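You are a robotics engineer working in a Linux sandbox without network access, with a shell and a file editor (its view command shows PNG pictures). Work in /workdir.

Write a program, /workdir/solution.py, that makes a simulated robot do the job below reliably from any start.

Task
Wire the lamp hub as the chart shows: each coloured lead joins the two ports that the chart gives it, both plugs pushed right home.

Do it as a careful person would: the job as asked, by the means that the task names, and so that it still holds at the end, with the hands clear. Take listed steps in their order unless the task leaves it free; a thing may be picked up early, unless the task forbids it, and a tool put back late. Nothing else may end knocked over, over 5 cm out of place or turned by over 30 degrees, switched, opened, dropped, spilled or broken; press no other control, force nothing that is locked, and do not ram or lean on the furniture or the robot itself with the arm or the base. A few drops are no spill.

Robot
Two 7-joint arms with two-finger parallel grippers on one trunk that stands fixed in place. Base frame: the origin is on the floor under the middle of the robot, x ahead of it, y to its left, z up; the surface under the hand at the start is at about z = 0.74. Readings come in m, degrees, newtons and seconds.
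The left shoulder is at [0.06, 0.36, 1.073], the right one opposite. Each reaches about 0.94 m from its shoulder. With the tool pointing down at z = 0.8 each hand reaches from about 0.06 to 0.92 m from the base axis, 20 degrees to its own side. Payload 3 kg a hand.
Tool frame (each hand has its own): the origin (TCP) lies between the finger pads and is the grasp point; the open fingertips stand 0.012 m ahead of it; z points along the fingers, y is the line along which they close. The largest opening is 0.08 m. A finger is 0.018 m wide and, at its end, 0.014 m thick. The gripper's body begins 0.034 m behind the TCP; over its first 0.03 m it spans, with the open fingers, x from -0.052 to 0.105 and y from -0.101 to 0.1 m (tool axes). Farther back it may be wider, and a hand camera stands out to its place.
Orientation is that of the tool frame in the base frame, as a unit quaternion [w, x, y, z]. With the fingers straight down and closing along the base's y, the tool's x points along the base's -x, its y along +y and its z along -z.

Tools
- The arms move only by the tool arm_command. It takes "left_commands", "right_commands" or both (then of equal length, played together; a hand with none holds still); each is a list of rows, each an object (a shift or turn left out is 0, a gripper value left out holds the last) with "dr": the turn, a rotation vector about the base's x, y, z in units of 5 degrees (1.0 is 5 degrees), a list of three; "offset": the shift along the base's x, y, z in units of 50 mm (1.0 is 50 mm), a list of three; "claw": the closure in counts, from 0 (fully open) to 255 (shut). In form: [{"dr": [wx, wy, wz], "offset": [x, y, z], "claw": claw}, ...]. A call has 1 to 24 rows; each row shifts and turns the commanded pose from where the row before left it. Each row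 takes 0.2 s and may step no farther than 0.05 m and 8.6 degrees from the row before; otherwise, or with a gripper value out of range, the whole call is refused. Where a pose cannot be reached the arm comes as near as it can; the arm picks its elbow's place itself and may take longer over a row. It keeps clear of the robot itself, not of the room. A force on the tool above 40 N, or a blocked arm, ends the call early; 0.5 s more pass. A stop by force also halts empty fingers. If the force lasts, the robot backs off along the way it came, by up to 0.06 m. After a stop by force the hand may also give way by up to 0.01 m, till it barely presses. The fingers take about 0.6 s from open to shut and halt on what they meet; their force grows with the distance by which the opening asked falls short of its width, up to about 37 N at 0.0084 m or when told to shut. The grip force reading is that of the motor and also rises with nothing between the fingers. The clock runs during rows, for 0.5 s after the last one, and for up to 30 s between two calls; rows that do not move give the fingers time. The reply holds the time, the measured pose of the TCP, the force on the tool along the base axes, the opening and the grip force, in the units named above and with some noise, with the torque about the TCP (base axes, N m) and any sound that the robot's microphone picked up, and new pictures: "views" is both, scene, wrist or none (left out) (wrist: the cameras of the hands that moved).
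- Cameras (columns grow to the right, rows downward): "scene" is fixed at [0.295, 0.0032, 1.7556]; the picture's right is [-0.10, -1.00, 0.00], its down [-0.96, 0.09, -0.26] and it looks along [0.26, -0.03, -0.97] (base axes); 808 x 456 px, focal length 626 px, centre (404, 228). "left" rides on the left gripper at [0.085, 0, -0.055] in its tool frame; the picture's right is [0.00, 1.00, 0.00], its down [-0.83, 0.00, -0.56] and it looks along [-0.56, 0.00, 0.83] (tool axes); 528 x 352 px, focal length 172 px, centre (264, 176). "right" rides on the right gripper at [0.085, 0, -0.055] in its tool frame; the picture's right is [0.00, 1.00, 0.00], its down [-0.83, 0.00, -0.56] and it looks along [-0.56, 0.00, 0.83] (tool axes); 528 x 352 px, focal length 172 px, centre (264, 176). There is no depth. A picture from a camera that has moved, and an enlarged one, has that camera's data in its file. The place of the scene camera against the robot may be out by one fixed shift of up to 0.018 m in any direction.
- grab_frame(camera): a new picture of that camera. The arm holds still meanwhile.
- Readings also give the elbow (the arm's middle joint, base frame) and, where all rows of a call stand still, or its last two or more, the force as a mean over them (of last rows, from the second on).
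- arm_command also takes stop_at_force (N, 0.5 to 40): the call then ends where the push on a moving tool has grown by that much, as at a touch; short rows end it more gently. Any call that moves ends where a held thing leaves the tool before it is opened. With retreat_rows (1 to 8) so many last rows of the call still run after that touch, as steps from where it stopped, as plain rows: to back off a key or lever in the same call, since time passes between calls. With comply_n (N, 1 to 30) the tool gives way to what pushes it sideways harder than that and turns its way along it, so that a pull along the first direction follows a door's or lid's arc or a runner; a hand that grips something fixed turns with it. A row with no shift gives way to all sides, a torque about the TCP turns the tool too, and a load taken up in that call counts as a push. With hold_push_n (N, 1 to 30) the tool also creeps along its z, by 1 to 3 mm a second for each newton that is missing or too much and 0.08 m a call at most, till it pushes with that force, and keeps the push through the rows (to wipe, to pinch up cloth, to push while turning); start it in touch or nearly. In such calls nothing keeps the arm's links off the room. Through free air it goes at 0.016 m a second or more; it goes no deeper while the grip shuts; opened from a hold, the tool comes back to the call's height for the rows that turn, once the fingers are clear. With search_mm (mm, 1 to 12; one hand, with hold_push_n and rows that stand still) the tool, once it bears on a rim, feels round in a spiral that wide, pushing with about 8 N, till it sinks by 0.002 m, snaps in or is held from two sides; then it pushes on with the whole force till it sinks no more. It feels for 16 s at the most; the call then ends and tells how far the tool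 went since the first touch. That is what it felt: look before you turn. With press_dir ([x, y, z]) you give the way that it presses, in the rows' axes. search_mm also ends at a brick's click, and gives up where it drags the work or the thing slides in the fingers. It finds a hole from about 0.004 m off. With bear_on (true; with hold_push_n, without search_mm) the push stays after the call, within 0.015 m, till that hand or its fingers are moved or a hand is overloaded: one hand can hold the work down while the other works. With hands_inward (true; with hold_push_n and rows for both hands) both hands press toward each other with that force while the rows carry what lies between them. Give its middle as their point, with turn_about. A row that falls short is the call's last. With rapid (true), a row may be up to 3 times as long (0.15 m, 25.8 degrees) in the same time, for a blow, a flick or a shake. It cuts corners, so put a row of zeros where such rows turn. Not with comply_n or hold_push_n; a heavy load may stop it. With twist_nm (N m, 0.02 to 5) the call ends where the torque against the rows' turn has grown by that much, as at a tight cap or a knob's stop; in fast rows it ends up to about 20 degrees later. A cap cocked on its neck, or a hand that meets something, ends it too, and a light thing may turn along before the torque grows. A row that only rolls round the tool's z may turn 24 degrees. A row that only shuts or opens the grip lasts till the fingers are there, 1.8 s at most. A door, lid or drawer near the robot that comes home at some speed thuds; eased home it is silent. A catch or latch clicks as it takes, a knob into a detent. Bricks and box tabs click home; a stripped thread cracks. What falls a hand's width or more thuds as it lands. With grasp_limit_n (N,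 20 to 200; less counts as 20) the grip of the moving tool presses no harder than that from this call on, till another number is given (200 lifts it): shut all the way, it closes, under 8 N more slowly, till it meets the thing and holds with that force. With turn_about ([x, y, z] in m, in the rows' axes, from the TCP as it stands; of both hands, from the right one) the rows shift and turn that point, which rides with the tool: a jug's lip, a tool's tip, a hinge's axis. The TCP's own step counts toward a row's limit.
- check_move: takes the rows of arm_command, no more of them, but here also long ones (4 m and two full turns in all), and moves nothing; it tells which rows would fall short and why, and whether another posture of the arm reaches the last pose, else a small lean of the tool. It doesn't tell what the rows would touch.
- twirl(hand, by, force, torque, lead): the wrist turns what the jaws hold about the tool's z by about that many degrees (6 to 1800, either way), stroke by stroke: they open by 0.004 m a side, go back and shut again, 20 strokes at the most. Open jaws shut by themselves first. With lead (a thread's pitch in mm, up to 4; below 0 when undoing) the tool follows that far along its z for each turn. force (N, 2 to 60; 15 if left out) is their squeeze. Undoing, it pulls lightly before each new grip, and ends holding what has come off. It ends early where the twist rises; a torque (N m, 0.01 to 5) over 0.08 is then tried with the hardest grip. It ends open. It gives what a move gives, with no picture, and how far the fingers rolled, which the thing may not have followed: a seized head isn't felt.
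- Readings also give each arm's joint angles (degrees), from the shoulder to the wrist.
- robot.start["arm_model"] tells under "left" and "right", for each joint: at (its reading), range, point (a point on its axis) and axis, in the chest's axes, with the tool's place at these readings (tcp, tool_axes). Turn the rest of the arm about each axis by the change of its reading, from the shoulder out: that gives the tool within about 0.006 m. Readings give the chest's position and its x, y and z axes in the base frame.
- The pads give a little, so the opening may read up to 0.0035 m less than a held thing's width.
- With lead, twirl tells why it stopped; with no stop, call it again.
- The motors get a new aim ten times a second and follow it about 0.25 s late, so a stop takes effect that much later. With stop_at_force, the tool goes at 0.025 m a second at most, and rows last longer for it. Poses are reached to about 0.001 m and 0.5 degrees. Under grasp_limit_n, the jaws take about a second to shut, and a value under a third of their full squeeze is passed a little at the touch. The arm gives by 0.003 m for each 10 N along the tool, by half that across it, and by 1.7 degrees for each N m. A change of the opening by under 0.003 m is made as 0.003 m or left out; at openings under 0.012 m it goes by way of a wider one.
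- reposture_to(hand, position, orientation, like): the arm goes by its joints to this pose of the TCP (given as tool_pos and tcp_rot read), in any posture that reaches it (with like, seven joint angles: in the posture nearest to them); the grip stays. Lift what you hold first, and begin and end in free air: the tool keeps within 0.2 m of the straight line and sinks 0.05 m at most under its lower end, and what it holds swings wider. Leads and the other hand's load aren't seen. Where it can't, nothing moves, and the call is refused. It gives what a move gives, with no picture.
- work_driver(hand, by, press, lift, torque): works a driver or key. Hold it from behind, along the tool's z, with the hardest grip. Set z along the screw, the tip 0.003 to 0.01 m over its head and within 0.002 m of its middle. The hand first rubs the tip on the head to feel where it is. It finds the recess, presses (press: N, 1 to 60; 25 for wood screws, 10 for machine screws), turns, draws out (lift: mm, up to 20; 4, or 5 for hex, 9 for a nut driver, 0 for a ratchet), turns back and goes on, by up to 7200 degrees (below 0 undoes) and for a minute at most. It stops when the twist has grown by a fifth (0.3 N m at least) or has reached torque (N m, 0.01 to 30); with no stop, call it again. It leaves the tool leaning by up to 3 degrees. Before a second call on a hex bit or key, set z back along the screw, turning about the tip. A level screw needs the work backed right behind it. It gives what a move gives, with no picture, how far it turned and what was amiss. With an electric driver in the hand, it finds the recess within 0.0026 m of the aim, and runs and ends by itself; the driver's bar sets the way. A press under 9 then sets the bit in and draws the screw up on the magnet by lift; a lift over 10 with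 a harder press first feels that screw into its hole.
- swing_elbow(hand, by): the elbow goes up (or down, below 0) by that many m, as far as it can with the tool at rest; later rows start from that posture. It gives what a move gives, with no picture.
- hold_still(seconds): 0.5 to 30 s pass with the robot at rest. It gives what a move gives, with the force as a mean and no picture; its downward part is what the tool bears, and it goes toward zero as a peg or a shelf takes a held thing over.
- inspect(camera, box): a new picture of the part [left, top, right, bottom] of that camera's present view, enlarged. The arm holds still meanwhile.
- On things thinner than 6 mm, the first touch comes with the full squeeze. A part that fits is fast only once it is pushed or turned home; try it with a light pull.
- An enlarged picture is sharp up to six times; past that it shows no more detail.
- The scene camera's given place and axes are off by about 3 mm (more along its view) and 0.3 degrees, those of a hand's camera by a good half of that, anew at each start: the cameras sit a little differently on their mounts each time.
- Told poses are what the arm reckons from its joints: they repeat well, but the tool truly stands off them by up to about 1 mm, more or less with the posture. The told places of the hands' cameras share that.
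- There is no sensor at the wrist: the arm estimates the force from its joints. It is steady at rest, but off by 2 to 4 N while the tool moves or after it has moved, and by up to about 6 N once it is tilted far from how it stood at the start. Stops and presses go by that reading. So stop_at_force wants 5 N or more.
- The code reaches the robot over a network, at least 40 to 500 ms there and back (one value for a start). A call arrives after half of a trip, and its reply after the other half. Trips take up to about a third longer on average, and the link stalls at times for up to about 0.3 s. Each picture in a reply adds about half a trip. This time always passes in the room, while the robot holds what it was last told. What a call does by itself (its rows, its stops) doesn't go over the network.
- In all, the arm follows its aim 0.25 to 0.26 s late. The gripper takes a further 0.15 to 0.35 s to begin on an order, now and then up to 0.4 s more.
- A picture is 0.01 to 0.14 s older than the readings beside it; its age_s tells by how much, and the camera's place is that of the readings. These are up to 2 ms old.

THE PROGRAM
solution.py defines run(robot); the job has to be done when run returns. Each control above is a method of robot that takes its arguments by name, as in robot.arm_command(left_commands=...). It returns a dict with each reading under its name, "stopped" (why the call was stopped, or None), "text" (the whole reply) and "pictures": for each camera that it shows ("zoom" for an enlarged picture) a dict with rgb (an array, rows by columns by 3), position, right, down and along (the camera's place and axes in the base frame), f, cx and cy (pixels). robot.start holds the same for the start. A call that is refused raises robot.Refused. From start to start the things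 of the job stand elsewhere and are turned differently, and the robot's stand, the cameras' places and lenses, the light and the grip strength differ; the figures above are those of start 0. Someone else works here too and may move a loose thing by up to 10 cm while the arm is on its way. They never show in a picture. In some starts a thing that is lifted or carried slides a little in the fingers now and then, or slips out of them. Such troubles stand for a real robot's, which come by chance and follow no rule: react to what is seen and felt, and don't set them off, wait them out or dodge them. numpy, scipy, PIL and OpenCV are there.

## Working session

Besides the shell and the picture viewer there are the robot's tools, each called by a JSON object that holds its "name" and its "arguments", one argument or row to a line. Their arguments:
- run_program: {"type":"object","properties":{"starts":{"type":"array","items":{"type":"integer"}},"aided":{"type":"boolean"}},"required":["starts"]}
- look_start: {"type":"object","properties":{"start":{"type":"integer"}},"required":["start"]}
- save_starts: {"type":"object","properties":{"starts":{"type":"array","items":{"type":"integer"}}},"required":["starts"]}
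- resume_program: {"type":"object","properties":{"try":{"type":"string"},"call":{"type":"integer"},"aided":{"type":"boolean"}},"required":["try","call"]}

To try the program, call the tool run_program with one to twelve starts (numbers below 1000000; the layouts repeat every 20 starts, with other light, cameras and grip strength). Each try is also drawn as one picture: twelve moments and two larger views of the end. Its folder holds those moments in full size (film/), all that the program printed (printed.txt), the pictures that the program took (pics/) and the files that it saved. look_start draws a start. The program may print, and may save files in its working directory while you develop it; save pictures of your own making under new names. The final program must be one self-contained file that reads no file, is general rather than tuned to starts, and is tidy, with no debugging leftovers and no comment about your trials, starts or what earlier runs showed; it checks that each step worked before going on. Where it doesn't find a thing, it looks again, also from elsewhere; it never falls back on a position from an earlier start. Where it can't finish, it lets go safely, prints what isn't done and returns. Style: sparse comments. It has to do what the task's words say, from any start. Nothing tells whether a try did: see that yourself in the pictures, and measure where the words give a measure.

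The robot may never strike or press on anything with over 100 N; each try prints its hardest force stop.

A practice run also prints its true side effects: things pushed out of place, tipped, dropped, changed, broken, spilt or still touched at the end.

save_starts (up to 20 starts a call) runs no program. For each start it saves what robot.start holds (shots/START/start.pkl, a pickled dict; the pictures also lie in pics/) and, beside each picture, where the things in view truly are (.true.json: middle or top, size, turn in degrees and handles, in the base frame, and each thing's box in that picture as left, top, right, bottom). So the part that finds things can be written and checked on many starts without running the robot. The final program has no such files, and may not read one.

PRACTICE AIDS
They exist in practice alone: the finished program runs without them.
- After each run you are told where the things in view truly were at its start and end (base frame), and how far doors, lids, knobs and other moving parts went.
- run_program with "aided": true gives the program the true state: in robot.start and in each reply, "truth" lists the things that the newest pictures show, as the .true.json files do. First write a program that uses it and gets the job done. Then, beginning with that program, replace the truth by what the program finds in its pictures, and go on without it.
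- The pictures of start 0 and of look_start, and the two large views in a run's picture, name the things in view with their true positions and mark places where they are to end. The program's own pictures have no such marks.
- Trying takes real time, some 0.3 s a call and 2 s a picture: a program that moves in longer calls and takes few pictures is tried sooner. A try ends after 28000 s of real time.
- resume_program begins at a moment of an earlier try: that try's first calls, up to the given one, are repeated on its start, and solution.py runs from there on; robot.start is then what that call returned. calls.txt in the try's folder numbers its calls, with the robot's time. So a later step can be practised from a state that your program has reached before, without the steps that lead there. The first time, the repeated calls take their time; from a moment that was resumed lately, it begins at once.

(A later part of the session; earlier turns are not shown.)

{"name": "run_program", "arguments": {
  "starts": [209,222,223,225,226,229,230,231,232,234,238,239]
}}

```text
start 209: the program ran to its end; ended at 2899 s after 1855 calls; force stops 0; side effects: none; picture: runs/024_start209/film.png
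truly, at the start (base frame, m): yellow lead middle [0.39, 0.004, 0.752]; yellow jack plug middle [0.516, 0.028, 0.755], turned -90.0 degrees; yellow jack plug middle [0.517, -0.02, 0.755], turned -90.0 degrees; blue lead middle [0.389, 0.444, 0.752]; blue jack plug middle [0.515, 0.468, 0.755], turned -90.0 degrees; blue jack plug middle [0.515, 0.42, 0.755], turned -90.0 degrees; purple lead middle [0.391, -0.216, 0.752]; purple jack plug middle [0.517, -0.192, 0.755], turned -90.0 degrees; purple jack plug middle [0.517, -0.24, 0.755], turned -90.0 degrees; green lead middle [0.39, 0.224, 0.752]; green jack plug middle [0.515, 0.248, 0.755], turned -90.0 degrees; green jack plug middle [0.516, 0.2, 0.755], turned -90.0 degrees; orange lead middle [0.389, 0.334, 0.752]; orange jack plug middle [0.515, 0.358, 0.755], turned -90.0 degrees; orange jack plug middle [0.515, 0.31, 0.755], turned -90.0 degrees; white lead middle [0.391, -0.106, 0.752]
truly, at the end (base frame, m): yellow lead middle [0.457, 0.314, 0.776]; yellow jack plug middle [0.568, 0.375, 0.786], turned 91.0 degrees; yellow jack plug middle [0.569, 0.265, 0.786], turned -90.0 degrees; blue lead middle [0.501, 0.088, 0.784]; blue jack plug middle [0.569, 0.225, 0.786], turned -89.0 degrees; blue jack plug middle [0.571, -0.045, 0.786], turned 90.0 degrees; purple lead middle [0.477, 0.296, 0.789]; purple jack plug middle [0.569, 0.185, 0.786], turned 90.0 degrees; purple jack plug middle [0.568, 0.415, 0.786], turned 91.0 degrees; green lead middle [0.472, 0.033, 0.778]; green jack plug middle [0.571, -0.084, 0.786], turned -90.0 degrees; green jack plug middle [0.569, 0.145, 0.786], turned -89.0 degrees; orange lead middle [0.472, 0.234, 0.781]; orange jack plug middle [0.57, 0.105, 0.786], turned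 -90.0 degrees; orange jack plug middle [0.569, 0.335, 0.786], turned 90.0 degrees; white lead middle [0.466, -0.091, 0.765]
Not wired: white

start 222: the program ran to its end; ended at 1616 s after 952 calls; force stops 0; side effects: none; picture: runs/024_start222/film.png
truly, at the start (base frame, m): yellow lead middle [0.393, -0.038, 0.752]; yellow jack plug middle [0.519, -0.013, 0.755], turned -90.0 degrees; yellow jack plug middle [0.519, -0.061, 0.755], turned -90.0 degrees; blue lead middle [0.391, 0.402, 0.752]; blue jack plug middle [0.517, 0.427, 0.755], turned -90.0 degrees; blue jack plug middle [0.517, 0.379, 0.755], turned -90.0 degrees; purple lead middle [0.394, -0.258, 0.752]; purple jack plug middle [0.52, -0.233, 0.755], turned -90.0 degrees; purple jack plug middle [0.52, -0.281, 0.755], turned -90.0 degrees; green lead middle [0.392, 0.182, 0.752]; green jack plug middle [0.518, 0.207, 0.755], turned -90.0 degrees; green jack plug middle [0.518, 0.159, 0.755], turned -90.0 degrees; orange lead middle [0.391, 0.292, 0.752]; orange jack plug middle [0.517, 0.317, 0.755], turned -90.0 degrees; orange jack plug middle [0.517, 0.269, 0.755], turned -90.0 degrees; white lead middle [0.394, -0.148, 0.752]
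truly, at the end (base frame, m): yellow lead middle [0.458, 0.276, 0.773]; yellow jack plug middle [0.57, 0.333, 0.786], turned 91.0 degrees; yellow jack plug middle [0.571, 0.224, 0.786], turned -90.0 degrees; blue lead middle [0.504, 0.046, 0.785]; blue jack plug middle [0.572, 0.183, 0.786], turned -89.0 degrees; blue jack plug middle [0.574, -0.086, 0.786], turned 90.0 degrees; purple lead middle [0.486, 0.259, 0.792]; purple jack plug middle [0.572, 0.144, 0.786], turned 90.0 degrees; purple jack plug middle [0.57, 0.373, 0.786], turned 92.0 degrees; green lead middle [0.474, -0.008, 0.778]; green jack plug middle [0.573, -0.126, 0.786], turned -90.0 degrees; green jack plug middle [0.572, 0.103, 0.786], turned -89.0 degrees; orange lead middle [0.487, 0.201, 0.779]; orange jack plug middle [0.573, 0.064, 0.786], turned -90.0 degrees; orange jack plug middle [0.571, 0.293, 0.786], turned 90.0 degrees; white lead middle [0.465, -0.105, 0.766]
All leads are wired as the chart shows.

start 223: the program ran to its end; ended at 1780 s after 966 calls; force stops 0; side effects: none; picture: runs/024_start223/film.png
truly, at the start (base frame, m): yellow lead middle [0.391, -0.192, 0.752]; yellow jack plug middle [0.517, -0.167, 0.755], turned -90.0 degrees; yellow jack plug middle [0.517, -0.215, 0.755], turned -90.0 degrees; blue lead middle [0.387, 0.248, 0.752]; blue jack plug middle [0.513, 0.273, 0.755], turned -90.0 degrees; blue jack plug middle [0.514, 0.225, 0.755], turned -90.0 degrees; purple lead middle [0.393, -0.412, 0.752]; purple jack plug middle [0.519, -0.387, 0.755], turned -90.0 degrees; purple jack plug middle [0.519, -0.435, 0.755], turned -90.0 degrees; green lead middle [0.389, 0.028, 0.752]; green jack plug middle [0.515, 0.053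, 0.755], turned -90.0 degrees; green jack plug middle [0.516, 0.005, 0.755], turned -90.0 degrees; orange lead middle [0.388, 0.138, 0.752]; orange jack plug middle [0.514, 0.163, 0.755], turned -90.0 degrees; orange jack plug middle [0.515, 0.115, 0.755], turned -90.0 degrees; white lead middle [0.392, -0.302, 0.752]
truly, at the end (base frame, m): yellow lead middle [0.457, 0.113, 0.777]; yellow jack plug middle [0.568, 0.179, 0.786], turned 91.0 degrees; yellow jack plug middle [0.569, 0.069, 0.786], turned -90.0 degrees; blue lead middle [0.494, -0.105, 0.779]; blue jack plug middle [0.57, 0.028, 0.786], turned -89.0 degrees; blue jack plug middle [0.571, -0.241, 0.786], turned 89.0 degrees; purple lead middle [0.478, 0.096, 0.788]; purple jack plug middle [0.57, -0.011, 0.786], turned 90.0 degrees; purple jack plug middle [0.568, 0.219, 0.786], turned 90.0 degrees; green lead middle [0.473, -0.163, 0.778]; green jack plug middle [0.572, -0.281, 0.786], turned -90.0 degrees; green jack plug middle [0.571, -0.052, 0.786], turned -89.0 degrees; orange lead middle [0.471, 0.038, 0.78]; orange jack plug middle [0.571, -0.091, 0.786], turned -90.0 degrees; orange jack plug middle [0.568, 0.139, 0.786], turned 91.0 degrees; white lead middle [0.464, -0.259, 0.766]
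All leads are wired as the chart shows.

start 225: the program ran to its end; ended at 1499 s after 952 calls; force stops 0; side effects: none; picture: runs/024_start225/film.png
truly, at the start (base frame, m): yellow lead middle [0.39, -0.147, 0.752]; yellow jack plug middle [0.516, -0.124, 0.755], turned -90.0 degrees; yellow jack plug middle [0.516, -0.172, 0.755], turned -91.0 degrees; blue lead middle [0.394, 0.293, 0.752]; blue jack plug middle [0.52, 0.316, 0.755], turned -91.0 degrees; blue jack plug middle [0.52, 0.268, 0.755], turned -91.0 degrees; purple lead middle [0.388, -0.367, 0.752]; purple jack plug middle [0.514, -0.344, 0.755], turned -90.0 degrees; purple jack plug middle [0.514, -0.392, 0.755], turned -91.0 degrees; green lead middle [0.392, 0.073, 0.752]; green jack plug middle [0.518, 0.096, 0.755], turned -91.0 degrees; green jack plug middle [0.518, 0.048, 0.755], turned -91.0 degrees; orange lead middle [0.393, 0.183, 0.752]; orange jack plug middle [0.519, 0.206, 0.755], turned -90.0 degrees; orange jack plug middle [0.519, 0.158, 0.755], turned -91.0 degrees; white lead middle [0.389, -0.257, 0.752]
truly, at the end (base frame, m): yellow lead middle [0.461, 0.158, 0.778]; yellow jack plug middle [0.572, 0.221, 0.786], turned 90.0 degrees; yellow jack plug middle [0.572, 0.112, 0.786], turned -91.0 degrees; blue lead middle [0.493, -0.06, 0.779]; blue jack plug middle [0.571, 0.071, 0.786], turned -90.0 degrees; blue jack plug middle [0.568, -0.198, 0.786], turned 89.0 degrees; purple lead middle [0.479, 0.14, 0.787]; purple jack plug middle [0.57, 0.031, 0.786], turned 89.0 degrees; purple jack plug middle [0.573, 0.261, 0.786], turned 90.0 degrees; green lead middle [0.471, -0.118, 0.778]; green jack plug middle [0.569, -0.238,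 0.786], turned -91.0 degrees; green jack plug middle [0.571, -0.009, 0.786], turned -90.0 degrees; orange lead middle [0.473, 0.082, 0.78]; orange jack plug middle [0.57, -0.048, 0.786], turned -91.0 degrees; orange jack plug middle [0.572, 0.181, 0.786], turned 90.0 degrees; white lead middle [0.46, -0.215, 0.766]
All leads are wired as the chart shows.

start 226: the program ran to its end; ended at 1732 s after 948 calls; force stops 0; side effects: none; picture: runs/024_start226/film.png
truly, at the start (base frame, m): yellow lead middle [0.494, -0.03, 0.752]; yellow jack plug middle [0.619, -0.004, 0.755], turned -89.0 degrees; yellow jack plug middle [0.62, -0.052, 0.755], turned -89.0 degrees; blue lead middle [0.488, 0.41, 0.752]; blue jack plug middle [0.614, 0.436, 0.755], turned -89.0 degrees; blue jack plug middle [0.614, 0.388, 0.755], turned -89.0 degrees; purple lead middle [0.497, -0.25, 0.752]; purple jack plug middle [0.622, -0.224, 0.755], turned -89.0 degrees; purple jack plug middle [0.623, -0.272, 0.755], turned -89.0 degrees; green lead middle [0.491, 0.19, 0.752]; green jack plug middle [0.617, 0.216, 0.755], turned -89.0 degrees; green jack plug middle [0.617, 0.168, 0.755], turned -89.0 degrees; orange lead middle [0.489, 0.3, 0.752]; orange jack plug middle [0.615, 0.326, 0.755], turned -89.0 degrees; orange jack plug middle [0.616, 0.278, 0.755], turned -89.0 degrees; white lead middle [0.495, -0.14, 0.752]
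truly, at the end (base frame, m): yellow lead middle [0.559, 0.281, 0.772]; yellow jack plug middle [0.67, 0.344, 0.786], turned 92.0 degrees; yellow jack plug middle [0.671, 0.234, 0.786], turned -90.0 degrees; blue lead middle [0.6, 0.057, 0.784]; blue jack plug middle [0.672, 0.193, 0.786], turned -88.0 degrees; blue jack plug middle [0.677, -0.076, 0.786], turned 90.0 degrees; purple lead middle [0.587, 0.269, 0.791]; purple jack plug middle [0.673, 0.154, 0.786], turned 90.0 degrees; purple jack plug middle [0.669, 0.383, 0.786], turned 92.0 degrees; green lead middle [0.592, -0.005, 0.771]; green jack plug middle [0.674, 0.113, 0.786], turned -88.0 degrees; green jack plug middle [0.677, -0.116, 0.786], turned -89.0 degrees; orange lead middle [0.589, 0.212, 0.779]; orange jack plug middle [0.674, 0.074, 0.786], turned -90.0 degrees; orange jack plug middle [0.67, 0.304, 0.786], turned 91.0 degrees; white lead middle [0.568, -0.098, 0.766]
All leads are wired as the chart shows.

start 229: the program ran to its end; ended at 2465 s after 1324 calls; force stops 1, the hardest at 40 N; side effects: none; picture: runs/024_start229/film.png
truly, at the start (base frame, m): yellow lead middle [0.39, 0.004, 0.752]; yellow jack plug middle [0.516, 0.028, 0.755], turned -90.0 degrees; yellow jack plug middle [0.517, -0.02, 0.755], turned -90.0 degrees; blue lead middle [0.388, 0.444, 0.752]; blue jack plug middle [0.514, 0.468, 0.755], turned -90.0 degrees; blue jack plug middle [0.515, 0.42, 0.755], turned -90.0 degrees; purple lead middle [0.391, -0.216, 0.752]; purple jack plug middle [0.517, -0.192, 0.755], turned -90.0 degrees; purple jack plug middle [0.517, -0.24, 0.755], turned -90.0 degrees; green lead middle [0.39, 0.224, 0.752]; green jack plug middle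 [0.515, 0.248, 0.755], turned -90.0 degrees; green jack plug middle [0.516, 0.2, 0.755], turned -90.0 degrees; orange lead middle [0.389, 0.334, 0.752]; orange jack plug middle [0.515, 0.358, 0.755], turned -90.0 degrees; orange jack plug middle [0.515, 0.31, 0.755], turned -90.0 degrees; white lead middle [0.391, -0.106, 0.752]
truly, at the end (base frame, m): yellow lead middle [0.456, 0.325, 0.774]; yellow jack plug middle [0.569, 0.376, 0.786], turned 91.0 degrees; yellow jack plug middle [0.57, 0.266, 0.786], turned -90.0 degrees; blue lead middle [0.499, 0.089, 0.783]; blue jack plug middle [0.569, 0.225, 0.786], turned -89.0 degrees; blue jack plug middle [0.57, -0.044, 0.786], turned 90.0 degrees; purple lead middle [0.457, 0.286, 0.783]; purple jack plug middle [0.569, 0.186, 0.786], turned 90.0 degrees; purple jack plug middle [0.569, 0.416, 0.786], turned 91.0 degrees; green lead middle [0.471, 0.035, 0.778]; green jack plug middle [0.571, -0.084, 0.786], turned -90.0 degrees; green jack plug middle [0.57, 0.146, 0.786], turned -89.0 degrees; orange lead middle [0.465, 0.231, 0.777]; orange jack plug middle [0.57, 0.106, 0.786], turned -90.0 degrees; orange jack plug middle [0.568, 0.336, 0.786], turned 90.0 degrees; white lead middle [0.471, -0.071, 0.772]
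All leads are wired as the chart shows.

start 230: the program ran to its end; ended at 1428 s after 934 calls; force stops 1, the hardest at 40 N; side effects: none; picture: runs/024_start230/film.png
truly, at the start (base frame, m): yellow lead middle [0.396, -0.177, 0.752]; yellow jack plug middle [0.523, -0.153, 0.755], turned -90.0 degrees; yellow jack plug middle [0.523, -0.201, 0.755], turned -90.0 degrees; blue lead middle [0.397, 0.263, 0.752]; blue jack plug middle [0.523, 0.287, 0.755], turned -90.0 degrees; blue jack plug middle [0.523, 0.239, 0.755], turned -90.0 degrees; purple lead middle [0.396, -0.397, 0.752]; purple jack plug middle [0.522, -0.373, 0.755], turned -90.0 degrees; purple jack plug middle [0.522, -0.421, 0.755], turned -90.0 degrees; green lead middle [0.397, 0.043, 0.752]; green jack plug middle [0.523, 0.067, 0.755], turned -90.0 degrees; green jack plug middle [0.523, 0.019, 0.755], turned -90.0 degrees; orange lead middle [0.397, 0.153, 0.752]; orange jack plug middle [0.523, 0.177, 0.755], turned -90.0 degrees; orange jack plug middle [0.523, 0.129, 0.755], turned -90.0 degrees; white lead middle [0.397, -0.287, 0.752]
truly, at the end (base frame, m): yellow lead middle [0.465, 0.133, 0.778]; yellow jack plug middle [0.576, 0.193, 0.786], turned 90.0 degrees; yellow jack plug middle [0.576, 0.083, 0.786], turned -90.0 degrees; blue lead middle [0.498, -0.091, 0.78]; blue jack plug middle [0.576, 0.042, 0.786], turned -89.0 degrees; blue jack plug middle [0.576, -0.227, 0.786], turned 89.0 degrees; purple lead middle [0.491, 0.119, 0.79]; green lead middle [0.478, -0.148, 0.778]; green jack plug middle [0.576, -0.267, 0.786], turned -91.0 degrees; green jack plug middle [0.576, -0.038, 0.786], turned -89.0 degrees; orange lead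 middle [0.493, 0.061, 0.778]; orange jack plug middle [0.576, -0.077, 0.786], turned -91.0 degrees; orange jack plug middle [0.576, 0.153, 0.786], turned 90.0 degrees; white lead middle [0.468, -0.244, 0.767]; white jack plug middle [0.576, -0.118, 0.786], turned -90.0 degrees; white jack plug middle [0.576, -0.372, 0.786], turned -91.0 degrees
All leads are wired as the chart shows.

start 231: the program ran to its end; ended at 1604 s after 1009 calls; force stops 0; side effects: none; picture: runs/024_start231/film.png
truly, at the start (base frame, m): yellow lead middle [0.54, -0.062, 0.752]; yellow jack plug middle [0.666, -0.038, 0.755], turned -90.0 degrees; yellow jack plug middle [0.666, -0.086, 0.755], turned -90.0 degrees; blue lead middle [0.539, 0.378, 0.752]; blue jack plug middle [0.665, 0.402, 0.755], turned -90.0 degrees; blue jack plug middle [0.665, 0.354, 0.755], turned -90.0 degrees; purple lead middle [0.541, -0.282, 0.752]; purple jack plug middle [0.667, -0.258, 0.755], turned -90.0 degrees; purple jack plug middle [0.667, -0.306, 0.755], turned -90.0 degrees; green lead middle [0.54, 0.158, 0.752]; green jack plug middle [0.665, 0.182, 0.755], turned -90.0 degrees; green jack plug middle [0.666, 0.134, 0.755], turned -90.0 degrees; orange lead middle [0.539, 0.268, 0.752]; orange jack plug middle [0.665, 0.292, 0.755], turned -90.0 degrees; orange jack plug middle [0.665, 0.244, 0.755], turned -90.0 degrees; white lead middle [0.541, -0.172, 0.752]
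truly, at the end (base frame, m): yellow lead middle [0.607, 0.254, 0.773]; yellow jack plug middle [0.719, 0.308, 0.786], turned 91.0 degrees; yellow jack plug middle [0.72, 0.199, 0.786], turned -90.0 degrees; blue lead middle [0.651, 0.021, 0.784]; blue jack plug middle [0.72, 0.158, 0.786], turned -89.0 degrees; blue jack plug middle [0.721, -0.111, 0.786], turned 90.0 degrees; purple lead middle [0.638, 0.236, 0.792]; purple jack plug middle [0.72, 0.119, 0.786], turned 90.0 degrees; purple jack plug middle [0.719, 0.349, 0.786], turned 90.0 degrees; green lead middle [0.623, -0.034, 0.78]; green jack plug middle [0.721, -0.151, 0.786], turned -90.0 degrees; green jack plug middle [0.72, 0.078, 0.786], turned -89.0 degrees; orange lead middle [0.637, 0.176, 0.779]; orange jack plug middle [0.722, 0.039, 0.786], turned -90.0 degrees; orange jack plug middle [0.719, 0.268, 0.786], turned 90.0 degrees; white lead middle [0.614, -0.131, 0.766]
All leads are wired as the chart shows.

start 232: the program ran to its end; ended at 1648 s after 964 calls; force stops 0; side effects: none; picture: runs/024_start232/film.png
truly, at the start (base frame, m): yellow lead middle [0.544, -0.147, 0.752]; yellow jack plug middle [0.67, -0.12, 0.755], turned -89.0 degrees; yellow jack plug middle [0.671, -0.168, 0.755], turned -89.0 degrees; blue lead middle [0.534, 0.293, 0.752]; blue jack plug middle [0.66, 0.32, 0.755], turned -89.0 degrees; blue jack plug middle [0.661, 0.272, 0.755], turned -89.0 degrees; purple lead middle [0.549, -0.367, 0.752]; purple jack plug middle [0.674, -0.34, 0.755], turned -89.0 degrees; purple jack plug middle [0.675, -0.388, 0.755], turned -89.0 degrees; green lead middle [0.539, 0.073, 0.752]; green jack plug middle [0.665, 0.1, 0.755],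 turned -89.0 degrees; green jack plug middle [0.666, 0.052, 0.755], turned -89.0 degrees; orange lead middle [0.537, 0.183, 0.752]; orange jack plug middle [0.662, 0.21, 0.755], turned -89.0 degrees; orange jack plug middle [0.663, 0.162, 0.755], turned -89.0 degrees; white lead middle [0.547, -0.257, 0.752]
truly, at the end (base frame, m): yellow lead middle [0.607, 0.172, 0.772]; yellow jack plug middle [0.717, 0.227, 0.786], turned 93.0 degrees; yellow jack plug middle [0.721, 0.117, 0.786], turned -89.0 degrees; blue lead middle [0.655, -0.062, 0.784]; blue jack plug middle [0.721, 0.077, 0.786], turned -88.0 degrees; blue jack plug middle [0.727, -0.193, 0.786], turned 91.0 degrees; purple lead middle [0.64, 0.157, 0.78]; purple jack plug middle [0.721, 0.037, 0.786], turned 91.0 degrees; purple jack plug middle [0.716, 0.267, 0.786], turned 91.0 degrees; green lead middle [0.627, -0.116, 0.778]; green jack plug middle [0.727, -0.233, 0.786], turned -90.0 degrees; green jack plug middle [0.722, -0.003, 0.786], turned -88.0 degrees; orange lead middle [0.62, 0.081, 0.78]; orange jack plug middle [0.723, -0.043, 0.786], turned -89.0 degrees; orange jack plug middle [0.719, 0.187, 0.786], turned 91.0 degrees; white lead middle [0.619, -0.214, 0.767]
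All leads are wired as the chart shows.

start 234: the program ran to its end; ended at 1534 s after 967 calls; force stops 0; side effects: none; picture: runs/024_start234/film.png
truly, at the start (base frame, m): yellow lead middle [0.392, -0.01, 0.752]; yellow jack plug middle [0.518, 0.014, 0.755], turned -90.0 degrees; yellow jack plug middle [0.518, -0.034, 0.755], turned -90.0 degrees; blue lead middle [0.392, 0.43, 0.752]; blue jack plug middle [0.518, 0.454, 0.755], turned -90.0 degrees; blue jack plug middle [0.518, 0.406, 0.755], turned -90.0 degrees; purple lead middle [0.392, -0.23, 0.752]; purple jack plug middle [0.518, -0.206, 0.755], turned -90.0 degrees; purple jack plug middle [0.518, -0.254, 0.755], turned -90.0 degrees; green lead middle [0.393, 0.21, 0.752]; green jack plug middle [0.518, 0.234, 0.755], turned -90.0 degrees; green jack plug middle [0.518, 0.186, 0.755], turned -90.0 degrees; orange lead middle [0.392, 0.32, 0.752]; orange jack plug middle [0.518, 0.344, 0.755], turned -90.0 degrees; orange jack plug middle [0.518, 0.296, 0.755], turned -90.0 degrees; white lead middle [0.393, -0.12, 0.752]
truly, at the end (base frame, m): yellow lead middle [0.457, 0.306, 0.775]; yellow jack plug middle [0.571, 0.36, 0.786], turned 91.0 degrees; yellow jack plug middle [0.571, 0.251, 0.786], turned -90.0 degrees; blue lead middle [0.501, 0.074, 0.784]; blue jack plug middle [0.572, 0.21, 0.786], turned -89.0 degrees; blue jack plug middle [0.572, -0.059, 0.786], turned 90.0 degrees; purple lead middle [0.48, 0.28, 0.792]; purple jack plug middle [0.571, 0.171, 0.786], turned 90.0 degrees; purple jack plug middle [0.572, 0.401, 0.786], turned 90.0 degrees; green lead middle [0.474, 0.019, 0.778]; green jack plug middle [0.573, -0.099, 0.786],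 turned -91.0 degrees; green jack plug middle [0.571, 0.13, 0.786], turned -89.0 degrees; orange lead middle [0.474, 0.219, 0.78]; orange jack plug middle [0.573, 0.091, 0.786], turned -90.0 degrees; orange jack plug middle [0.572, 0.32, 0.786], turned 90.0 degrees; white lead middle [0.463, -0.077, 0.766]
All leads are wired as the chart shows.

start 238: the program ran to its end; ended at 1558 s after 943 calls; force stops 1, the hardest at 40 N; side effects: none; picture: runs/024_start238/film.png
truly, at the start (base frame, m): yellow lead middle [0.392, -0.183, 0.752]; yellow jack plug middle [0.518, -0.159, 0.755], turned -90.0 degrees; yellow jack plug middle [0.518, -0.207, 0.755], turned -90.0 degrees; blue lead middle [0.392, 0.257, 0.752]; blue jack plug middle [0.518, 0.281, 0.755], turned -90.0 degrees; blue jack plug middle [0.518, 0.233, 0.755], turned -90.0 degrees; purple lead middle [0.392, -0.403, 0.752]; purple jack plug middle [0.518, -0.379, 0.755], turned -90.0 degrees; purple jack plug middle [0.518, -0.427, 0.755], turned -90.0 degrees; green lead middle [0.392, 0.037, 0.752]; green jack plug middle [0.518, 0.061, 0.755], turned -90.0 degrees; green jack plug middle [0.518, 0.013, 0.755], turned -90.0 degrees; orange lead middle [0.392, 0.147, 0.752]; orange jack plug middle [0.518, 0.171, 0.755], turned -90.0 degrees; orange jack plug middle [0.518, 0.123, 0.755], turned -90.0 degrees; white lead middle [0.392, -0.293, 0.752]
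truly, at the end (base frame, m): yellow lead middle [0.462, 0.127, 0.776]; yellow jack plug middle [0.572, 0.187, 0.786], turned 90.0 degrees; yellow jack plug middle [0.572, 0.077, 0.786], turned -90.0 degrees; blue lead middle [0.494, -0.096, 0.78]; blue jack plug middle [0.572, 0.037, 0.786], turned -89.0 degrees; blue jack plug middle [0.571, -0.233, 0.786], turned 89.0 degrees; purple lead middle [0.489, 0.114, 0.79]; purple jack plug middle [0.572, -0.003, 0.786], turned 89.0 degrees; purple jack plug middle [0.573, 0.227, 0.786], turned 91.0 degrees; green lead middle [0.473, -0.154, 0.778]; green jack plug middle [0.571, -0.273, 0.786], turned -91.0 degrees; green jack plug middle [0.572, -0.043, 0.786], turned -89.0 degrees; orange lead middle [0.49, 0.058, 0.777]; orange jack plug middle [0.572, -0.082, 0.786], turned -91.0 degrees; orange jack plug middle [0.572, 0.147, 0.786], turned 90.0 degrees; white lead middle [0.463, -0.25, 0.766]
All leads are wired as the chart shows.

start 239: the program ran to its end; ended at 1827 s after 979 calls; force stops 2, the hardest at 40 N; side effects: none; picture: runs/024_start239/film.png
truly, at the start (base frame, m): yellow lead middle [0.398, -0.109, 0.752]; yellow jack plug middle [0.524, -0.085, 0.755], turned -90.0 degrees; yellow jack plug middle [0.524, -0.133, 0.755], turned -90.0 degrees; blue lead middle [0.397, 0.331, 0.752]; blue jack plug middle [0.523, 0.355, 0.755], turned -90.0 degrees; blue jack plug middle [0.524, 0.307, 0.755], turned -90.0 degrees; purple lead middle [0.399, -0.329, 0.752]; purple jack plug middle [0.525, -0.305, 0.755], turned -90.0 degrees; purple jack plug middle [0.525, -0.353, 0.755], turned -90.0 degrees; green lead middle [0.398, 0.111, 0.752]; green jack plug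 middle [0.524, 0.135, 0.755], turned -90.0 degrees; green jack plug middle [0.524, 0.087, 0.755], turned -90.0 degrees; orange lead middle [0.397, 0.221, 0.752]; orange jack plug middle [0.524, 0.245, 0.755], turned -90.0 degrees; orange jack plug middle [0.524, 0.197, 0.755], turned -90.0 degrees; white lead middle [0.399, -0.219, 0.752]
truly, at the end (base frame, m): yellow lead middle [0.467, 0.196, 0.774]; yellow jack plug middle [0.578, 0.261, 0.786], turned 91.0 degrees; yellow jack plug middle [0.579, 0.151, 0.786], turned -90.0 degrees; blue lead middle [0.51, -0.026, 0.784]; blue jack plug middle [0.578, 0.111, 0.786], turned -89.0 degrees; blue jack plug middle [0.578, -0.159, 0.786], turned 89.0 degrees; purple lead middle [0.488, 0.179, 0.791]; purple jack plug middle [0.578, 0.071, 0.786], turned 90.0 degrees; purple jack plug middle [0.579, 0.301, 0.786], turned 90.0 degrees; green lead middle [0.48, -0.08, 0.779]; green jack plug middle [0.579, -0.199, 0.786], turned -91.0 degrees; green jack plug middle [0.578, 0.031, 0.786], turned -89.0 degrees; orange lead middle [0.48, 0.12, 0.781]; orange jack plug middle [0.578, -0.009, 0.786], turned -91.0 degrees; orange jack plug middle [0.579, 0.221, 0.786], turned 90.0 degrees; white lead middle [0.47, -0.178, 0.767]
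All leads are wired as the chart shows.
```

```bash
cd /workdir; grep -n -E "MOVE|SETBACK|NOTE|home|seated .* white|END|repost" runs/024_start209/log.txt | cut -c1-170 | head -150
```

```text
23:[34 42] repostured right [-29. -41.  56. 152.  39.  60.  -2.] [ 0.001  -0.0005  0.0003]
48:[51 77] repostured right [ 32.  -2.  16. 132.   1.  50.  48.] [0.0005 0.0002 0.0001]
54:[58 83] MOVE yellow (-138, 63, 0) left port 3 cost 3.8
103:[106 166] repostured left [ -5. -30.  28. 157.  18.  52.   9.] [ 0.001   0.0007 -0.0004]
106:[108 166] MOVE yellow (-74, 62, -36) left port 1 cost 1.7
152:[153 250] repostured right [-29. -41.  56. 152.  39.  60.  -2.] [-0.0002 -0.0001 -0.0002]
154:[155 254] repostured left [ -5. -30.  29. 157.  18.  52.   9.] [ 0.0006  0.0002 -0.0003]
157:[157 254] MOVE white (-252, 60, -6) right port 13 cost 2.3
163:[164 264] SETBACK no loose white plug was seen from close by
165:[166 271] repostured right [ 41.   4.  11. 124.  -1.  51.  53.] [-0.0001  0.0001 -0.0001]
169:[172 277] repostured left [-14. -35.  29. 160.  20.  53.  -2.] [0.0001 0.     0.0001]
172:[174 277] MOVE white (211, 93, -170) left port 8 cost 4.0
178:[181 288] SETBACK no loose white plug was seen from close by
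180:[183 291] repostured left [-22. -36.  24. 161.  17.  53. -13.] [-0.0003  0.0003 -0.0001]
184:[189 300] repostured left [  5. -25.  25. 153.  13.  50.  19.] [ 0.0005  0.0001 -0.0002]
187:[191 300] MOVE white (-250, 67, 0) left port 8 cost 2.7
235:[236 371] seated left 8 white gap -0.71 aside 0.28 score 2.00 share 1.00 snapped
239:[240 380] repostured right [ 62.  -2. -14. 132.  -1.  50.  49.] [0.0002 0.0001 0.0006]
241:[244 386] repostured right [-29. -41.  56. 152.  39.  60.  -2.] [ 0.0001 -0.0006  0.0002]
243:[246 388] repostured left [ -4. -30.  28. 157.  18.  52.   9.] [-0.0001  0.0001 -0.0005]
246:[248 388] MOVE white (-190, 56, -6) right port 13 cost 1.2
252:[255 400] SETBACK no loose white plug was seen from close by
254:[257 407] repostured right [ 40.   4.  12. 124.  -1.  51.  53.] [ 0.0006 -0.0002  0.0003]
258:[263 414] repostured left [-15. -35.  29. 160.  21.  53.  -3.] [0.0007 0.0005 0.0003]
261:[265 414] MOVE white (210, 61, -6) left (-99, 118) cost 3.9
267:[272 426] SETBACK no loose white plug was seen from close by
269:[274 430] repostured left [-22. -36.  23. 161.  17.  53. -13.] [0.0003 0.0006 0.    ]
273:[280 440] repostured left [  5. -25.  25. 153.  14.  50.  19.] [0.0005 0.0004 0.0001]
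276:[282 440] MOVE white (-185, 72, -184) right port 13 cost 2.7
282:[289 453] SETBACK no loose white plug was seen from close by
289:[297 462] SETBACK a white plug was not found
296:[305 474] MOVE white (-156, 215, 147) right port 13 cost 1.3
302:[312 487] SETBACK no loose white plug was seen from close by
306:[318 497] repostured right [-27. -40.  49. 156.  35.  58.  -6.] [0.0003 0.0003 0.0001]
308:[320 499] repostured left [  6. -25.  24. 153.  13.  50.  19.] [0.0007 0.001  0.0003]
311:[322 499] MOVE white (-69, 37, 9) right port 13 cost 1.3
317:[329 511] SETBACK no loose white plug was seen from close by
319:[331 517] repostured right [ 38.  -2.  10. 132.   0.  50.  48.] [-0.0002 -0.0003 -0.0002]
325:[338 523] SETBACK a white plug was not found
332:[346 534] SETBACK a white plug was not found
336:[352 544] repostured right [-28. -40.  49. 156.  35.  58.  -6.] [ 0.0003  0.     -0.0004]
338:[354 547] repostured left [  6. -25.  24. 154.  13.  50.  19.] [ 0.0001  0.0005 -0.0001]
341:[356 547] MOVE white (-188, 61, -2) left (-219, 118) cost 3.3
367:[382 604] repostured right [ 39.  -2.   9. 132.   1.  50.  48.] [ 0.0006 -0.0003  0.    ]
370:[387 610] repostured left [ -5. -30.  29. 157.  18.  52.   9.] [ 0.0003 -0.0002 -0.0002]
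373:[389 610] MOVE white (-222, 117, -36) right port 13 cost 1.2
379:[396 622] SETBACK no loose white plug was seen from close by
384:[403 632] repostured left [-15. -35.  29. 160.  20.  54.  -2.] [0.0001 0.0002 0.0002]
387:[405 632] MOVE white (-225, 117, -36) right port 13 cost 2.7
393:[412 642] SETBACK no loose white plug was seen from close by
398:[419 651] repostured left [ -5. -30.  29. 157.  18.  52.   8.] [0.0003 0.     0.0001]
401:[421 651] MOVE red (-29, 62, 0) right port 9 cost 3.0
450:[468 724] repostured left [ -4. -30.  28. 157.  17.  52.   9.] [-0.0006 -0.0002 -0.0002]
453:[470 724] MOVE red (20, 62, -1) right port 12 cost 1.6
505:[520 811] repostured left [ -5. -30.  28. 157.  18.  52.   9.] [-0.0001 -0.0004  0.0002]
508:[522 811] MOVE green (80, 62, -1) right port 6 cost 2.9
560:[572 888] repostured left [ -4. -30.  28. 157.  17.  52.   9.] [ 0.0002 -0.0004  0.0001]
563:[574 888] MOVE green (129, 63, -2) right port 11 cost 1.8
616:[625 983] repostured left [ -5. -30.  28. 157.  18.  52.   9.] [0.0001 0.0001 0.0004]
619:[627 983] MOVE orange (238, 63, -2) left port 7 cost 4.3
644:[653 1030] repostured left [ -6. -30.  30. 156.  18.  52.   8.] [0.0005 0.0001 0.    ]
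647:[655 1030] MOVE orange (261, 121, -2) left port 7 cost 4.9
695:[702 1112] repostured right [-30. -40.  57. 151.  39.  60.  -2.] [ 0.0006 -0.0002 -0.0004]
697:[704 1114] repostured left [ -5. -30.  28. 156.  18.  52.   9.] [-0.0003 -0.0001 -0.0001]
700:[706 1114] MOVE orange (175, 64, -11) left port 2 cost 1.2
747:[750 1189] repostured right [ 37.  -1.  12. 131.   0.  50.  48.] [-0.0003  0.0001 -0.0004]
751:[756 1198] repostured left [ -6. -30.  29. 157.  18.  52.   8.] [ 0.      0.0002 -0.0001]
754:[758 1198] MOVE blue (348, 63, 0) left port 4 cost 5.8
807:[810 1283] repostured right [-30. -40.  57. 151.  39.  60.  -2.] [0.0002 0.0002 0.0004]
809:[812 1286] repostured left [ -5. -30.  28. 156.  17.  52.   9.] [ 0.0005 -0.     -0.0003]
812:[814 1286] MOVE blue (289, 63, 14) left (-7, 186) cost 4.1
838:[840 1357] repostured right [ 36.  -1.  12. 131.   0.  50.  48.] [ 0.0005 -0.0001  0.0003]
841:[845 1362] repostured left [ -6. -30.  29. 156.  18.  52.   9.] [ 0.0006  0.0002 -0.0005]
844:[847 1362] MOVE blue (-17, 179, -47) right port 10 cost 1.3
924:[925 1472] repostured left [ -5. -29.  28. 156.  17.  52.   9.] [ 0.0006 -0.0007  0.0003]
927:[927 1472] MOVE purple (-360, 66, 2) left (-71, 224) cost 9.3
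955:[957 1545] repostured left [ -5. -29.  28. 156.  17.  52.   9.] [-0.0003 -0.0005  0.    ]
958:[959 1545] MOVE purple (-294, 70, -18) left port 5 cost 4.7
1007:[1007 1633] repostured left [ -6. -30.  29. 156.  18.  52.   8.] [0.0005 0.0004 0.0001]
1010:[1009 1633] MOVE purple (-57, 232, 93) left port 0 cost 2.0
1035:[1034 1690] repostured left [-23. -32.  13. 160.   9.  51. -17.] [0.0007 0.0001 0.0004]
1039:[1040 1700] repostured left [ -6. -30.  30. 156.  18.  52.   8.] [-0.0002 -0.0004 -0.0001]
1042:[1042 1700] MOVE purple (-6, 193, -133) left port 0 cost 2.0
1091:[1088 1788] repostured left [-23. -32.  13. 160.   9.  51. -17.] [ 0.0003  0.0003 -0.0004]
1093:[1092 1793] repostured right [-30. -40.  57. 151.  38.  60.  -2.] [-0.0002  0.0002 -0.0001]
1095:[1094 1796] repostured left [ -6. -30.  29. 156.  18.  52.   8.] [0.     0.0003 0.0001]
1116:[1116 1823] seated right 8 white gap -0.23 aside -1.36 score 1.89 share 1.00 snapped
1126:[1126 1830] seated right 13 white gap -7.00 aside -2.00 score 0.00 share 0.00 
1128:[1128 1831] seated right 13 white gap -7.00 aside -2.00 score 0.00 share 0.00 
1129:[1128 1831] home [0, 1, 2, 3, 4, 5, 6, 7, 8, 9, 10, 11, 12] proud []
1131:[1130 1839] repostured right [ 25.  -1.  23. 131.   1.  50.  48.] [ 0.0004 -0.0004 -0.0002]
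1135:[1136 1845] repostured left [ -6. -30.  29. 156.  18.  52.   9.] [-0.0006  0.0001 -0.0005]
1138:[1138 1845] MOVE white (-228, 119, -36) left (-279, 138) cost 3.2
1161:[1160 1890] repostured right [ 24.  -1.  24. 131.   0.  50.  48.] [ 0.0002 -0.     -0.0003]
1164:[1165 1896] repostured left [ -6. -30.  29. 156.  18.  52.   9.] [-0.0002  0.0002 -0.0003]
1167:[1167 1896] MOVE white (-242, 182, -60) right port 13 cost 1.3
1173:[1174 1908] SETBACK no loose white plug was seen from close by
1175:[1176 1913] repostured right [ 38.   5.  13. 123.  -2.  52.  53.] [ 0.0008 -0.0004 -0.0003]
1179:[1182 1921] repostured left [-15. -34.  29. 159.  20.  53.  -2.] [0.0001 0.0002 0.    ]
1182:[1184 1921] MOVE white (-240, 183, -60) right port 13 cost 2.8
1188:[1191 1931] SETBACK no loose white plug was seen from close by
1191:[1194 1937] repostured left [-24. -35.  25. 160.  17.  53. -13.] [ 0.     -0.0011  0.0002]
1194:[1199 1942] repostured left [  5. -24.  25. 153.  13.  50.  19.] [-0.0002 -0.0001 -0.0001]
1197:[1201 1942] MOVE white (-242, 182, -60) left (-279, 140) cost 3.2
1219:[1222 1986] NOTE clings 0.003
1224:[1226 1995] NOTE clings 0.0029
1233:[1237 2022] repostured left [ -6. -29.  28. 156.  17.  51.   9.] [0.0003 0.0006 0.0003]
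1236:[1239 2022] MOVE white (-307, 116, -12) right port 13 cost 1.2
1242:[1246 2034] SETBACK no loose white plug was seen from close by
1247:[1253 2044] repostured left [-15. -34.  29. 159.  20.  53.  -2.] [ 0.     -0.0003 -0.0001]
1250:[1255 2044] SETBACK a white plug was not found
1254:[1261 2054] repostured right [-28. -39.  50. 155.  34.  58.  -6.] [ 0.0002  0.001  -0.0001]
1256:[1263 2057] repostured left [  4. -24.  25. 153.  13.  50.  19.] [-0.0001 -0.0003  0.0004]
1259:[1265 2057] SETBACK a white plug was not found
1262:[1268 2068] repostured right [ 37.  -1.  11. 131.   0.  50.  48.] [ 0.0005 -0.0008  0.0002]
1267:[1274 2073] SETBACK a white plug was not found
1274:[1282 2085] MOVE white (-308, 116, -9) right port 13 cost 2.7
1280:[1289 2096] SETBACK no loose white plug was seen from close by
1284:[1295 2105] repostured right [-28. -39.  49. 155.  34.  58.  -6.] [ 0.001  -0.0004  0.    ]
1286:[1297 2108] repostured left [  6. -24.  23. 153.  12.  50.  20.] [0.0002 0.0012 0.0001]
1289:[1299 2108] MOVE white (-104, 87, -140) right port 13 cost 1.3
1295:[1306 2121] SETBACK no loose white plug was seen from close by
1297:[1308 2126] repostured right [ 34.  -1.  14. 131.   1.  50.  48.] [ 0.0001  0.0005 -0.0006]
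1303:[1315 2133] SETBACK a white plug was not found
1310:[1323 2147] SETBACK a white plug was not found
1315:[1330 2157] repostured left [  6. -24.  24. 153.  12.  50.  20.] [0.0001 0.0004 0.    ]
1318:[1332 2157] MOVE white (-154, 128, 25) right port 13 cost 1.2
1324:[1339 2168] SETBACK no loose white plug was seen from close by
1331:[1347 2176] SETBACK a white plug was not found
1356:[1375 2214] seated right 8 white gap 0.30 aside -1.46 score 2.00 share 1.00 snapped
1366:[1385 2220] seated right 13 white gap -7.00 aside -2.00 score 0.00 share 0.00 
1368:[1387 2222] seated right 13 white gap -7.00 aside -2.00 score 0.00 share 0.00 
1369:[1387 2222] home [0, 1, 2, 3, 4, 5, 6, 7, 8, 9, 10, 11, 12] proud []
1376:[1395 2231] SETBACK a white plug was not found
1383:[1403 2243] SETBACK a white plug was not found
1388:[1410 2255] repostured left [  5. -24.  25. 153.  13.  50.  19.] [ 0.0005 -0.0001  0.    ]
1391:[1412 2255] MOVE white (-128, 124, -148) right port 13 cost 1.3
1397:[1419 2268] SETBACK no loose white plug was seen from close by
1404:[1427 2276] MOVE white (-306, 114, -12) left (-115, 216) cost 4.0
1429:[1452 2333] repostured left [-22. -32.  13. 160.   9.  51. -17.] [0.0004 0.0005 0.0002]
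1434:[1459 2345] repostured left [ -6. -30.  29. 156.  18.  52.   8.] [0.0003 0.0005 0.0004]
1437:[1461 2345] MOVE white (-120, 210, -12) right port 13 cost 1.3
1443:[1468 2356] SETBACK no loose white plug was seen from close by
1448:[1475 2364] repostured left [-15. -34.  29. 159.  20.  53.  -2.] [ 0.0002 -0.0001 -0.0002]
1451:[1477 2364] MOVE white (-121, 210, -15) right port 13 cost 2.8
1457:[1484 2375] SETBACK no loose white plug was seen from close by
1460:[1487 2380] repostured left [-21. -34.  22. 161.  15.  52. -12.] [0.0004 0.0004 0.0001]
1463:[1492 2385] repostured left [  5. -24.  25. 153.  13.  50.  19.] [0.0001 0.0003 0.0002]
1466:[1494 2385] MOVE white (-119, 210, -12) left (-279, 136) cost 3.4
1494:[1524 2452] repostured left [ -6. -29.  29. 156.  17.  52.   9.] [0.0002 0.0008 0.0004]
```

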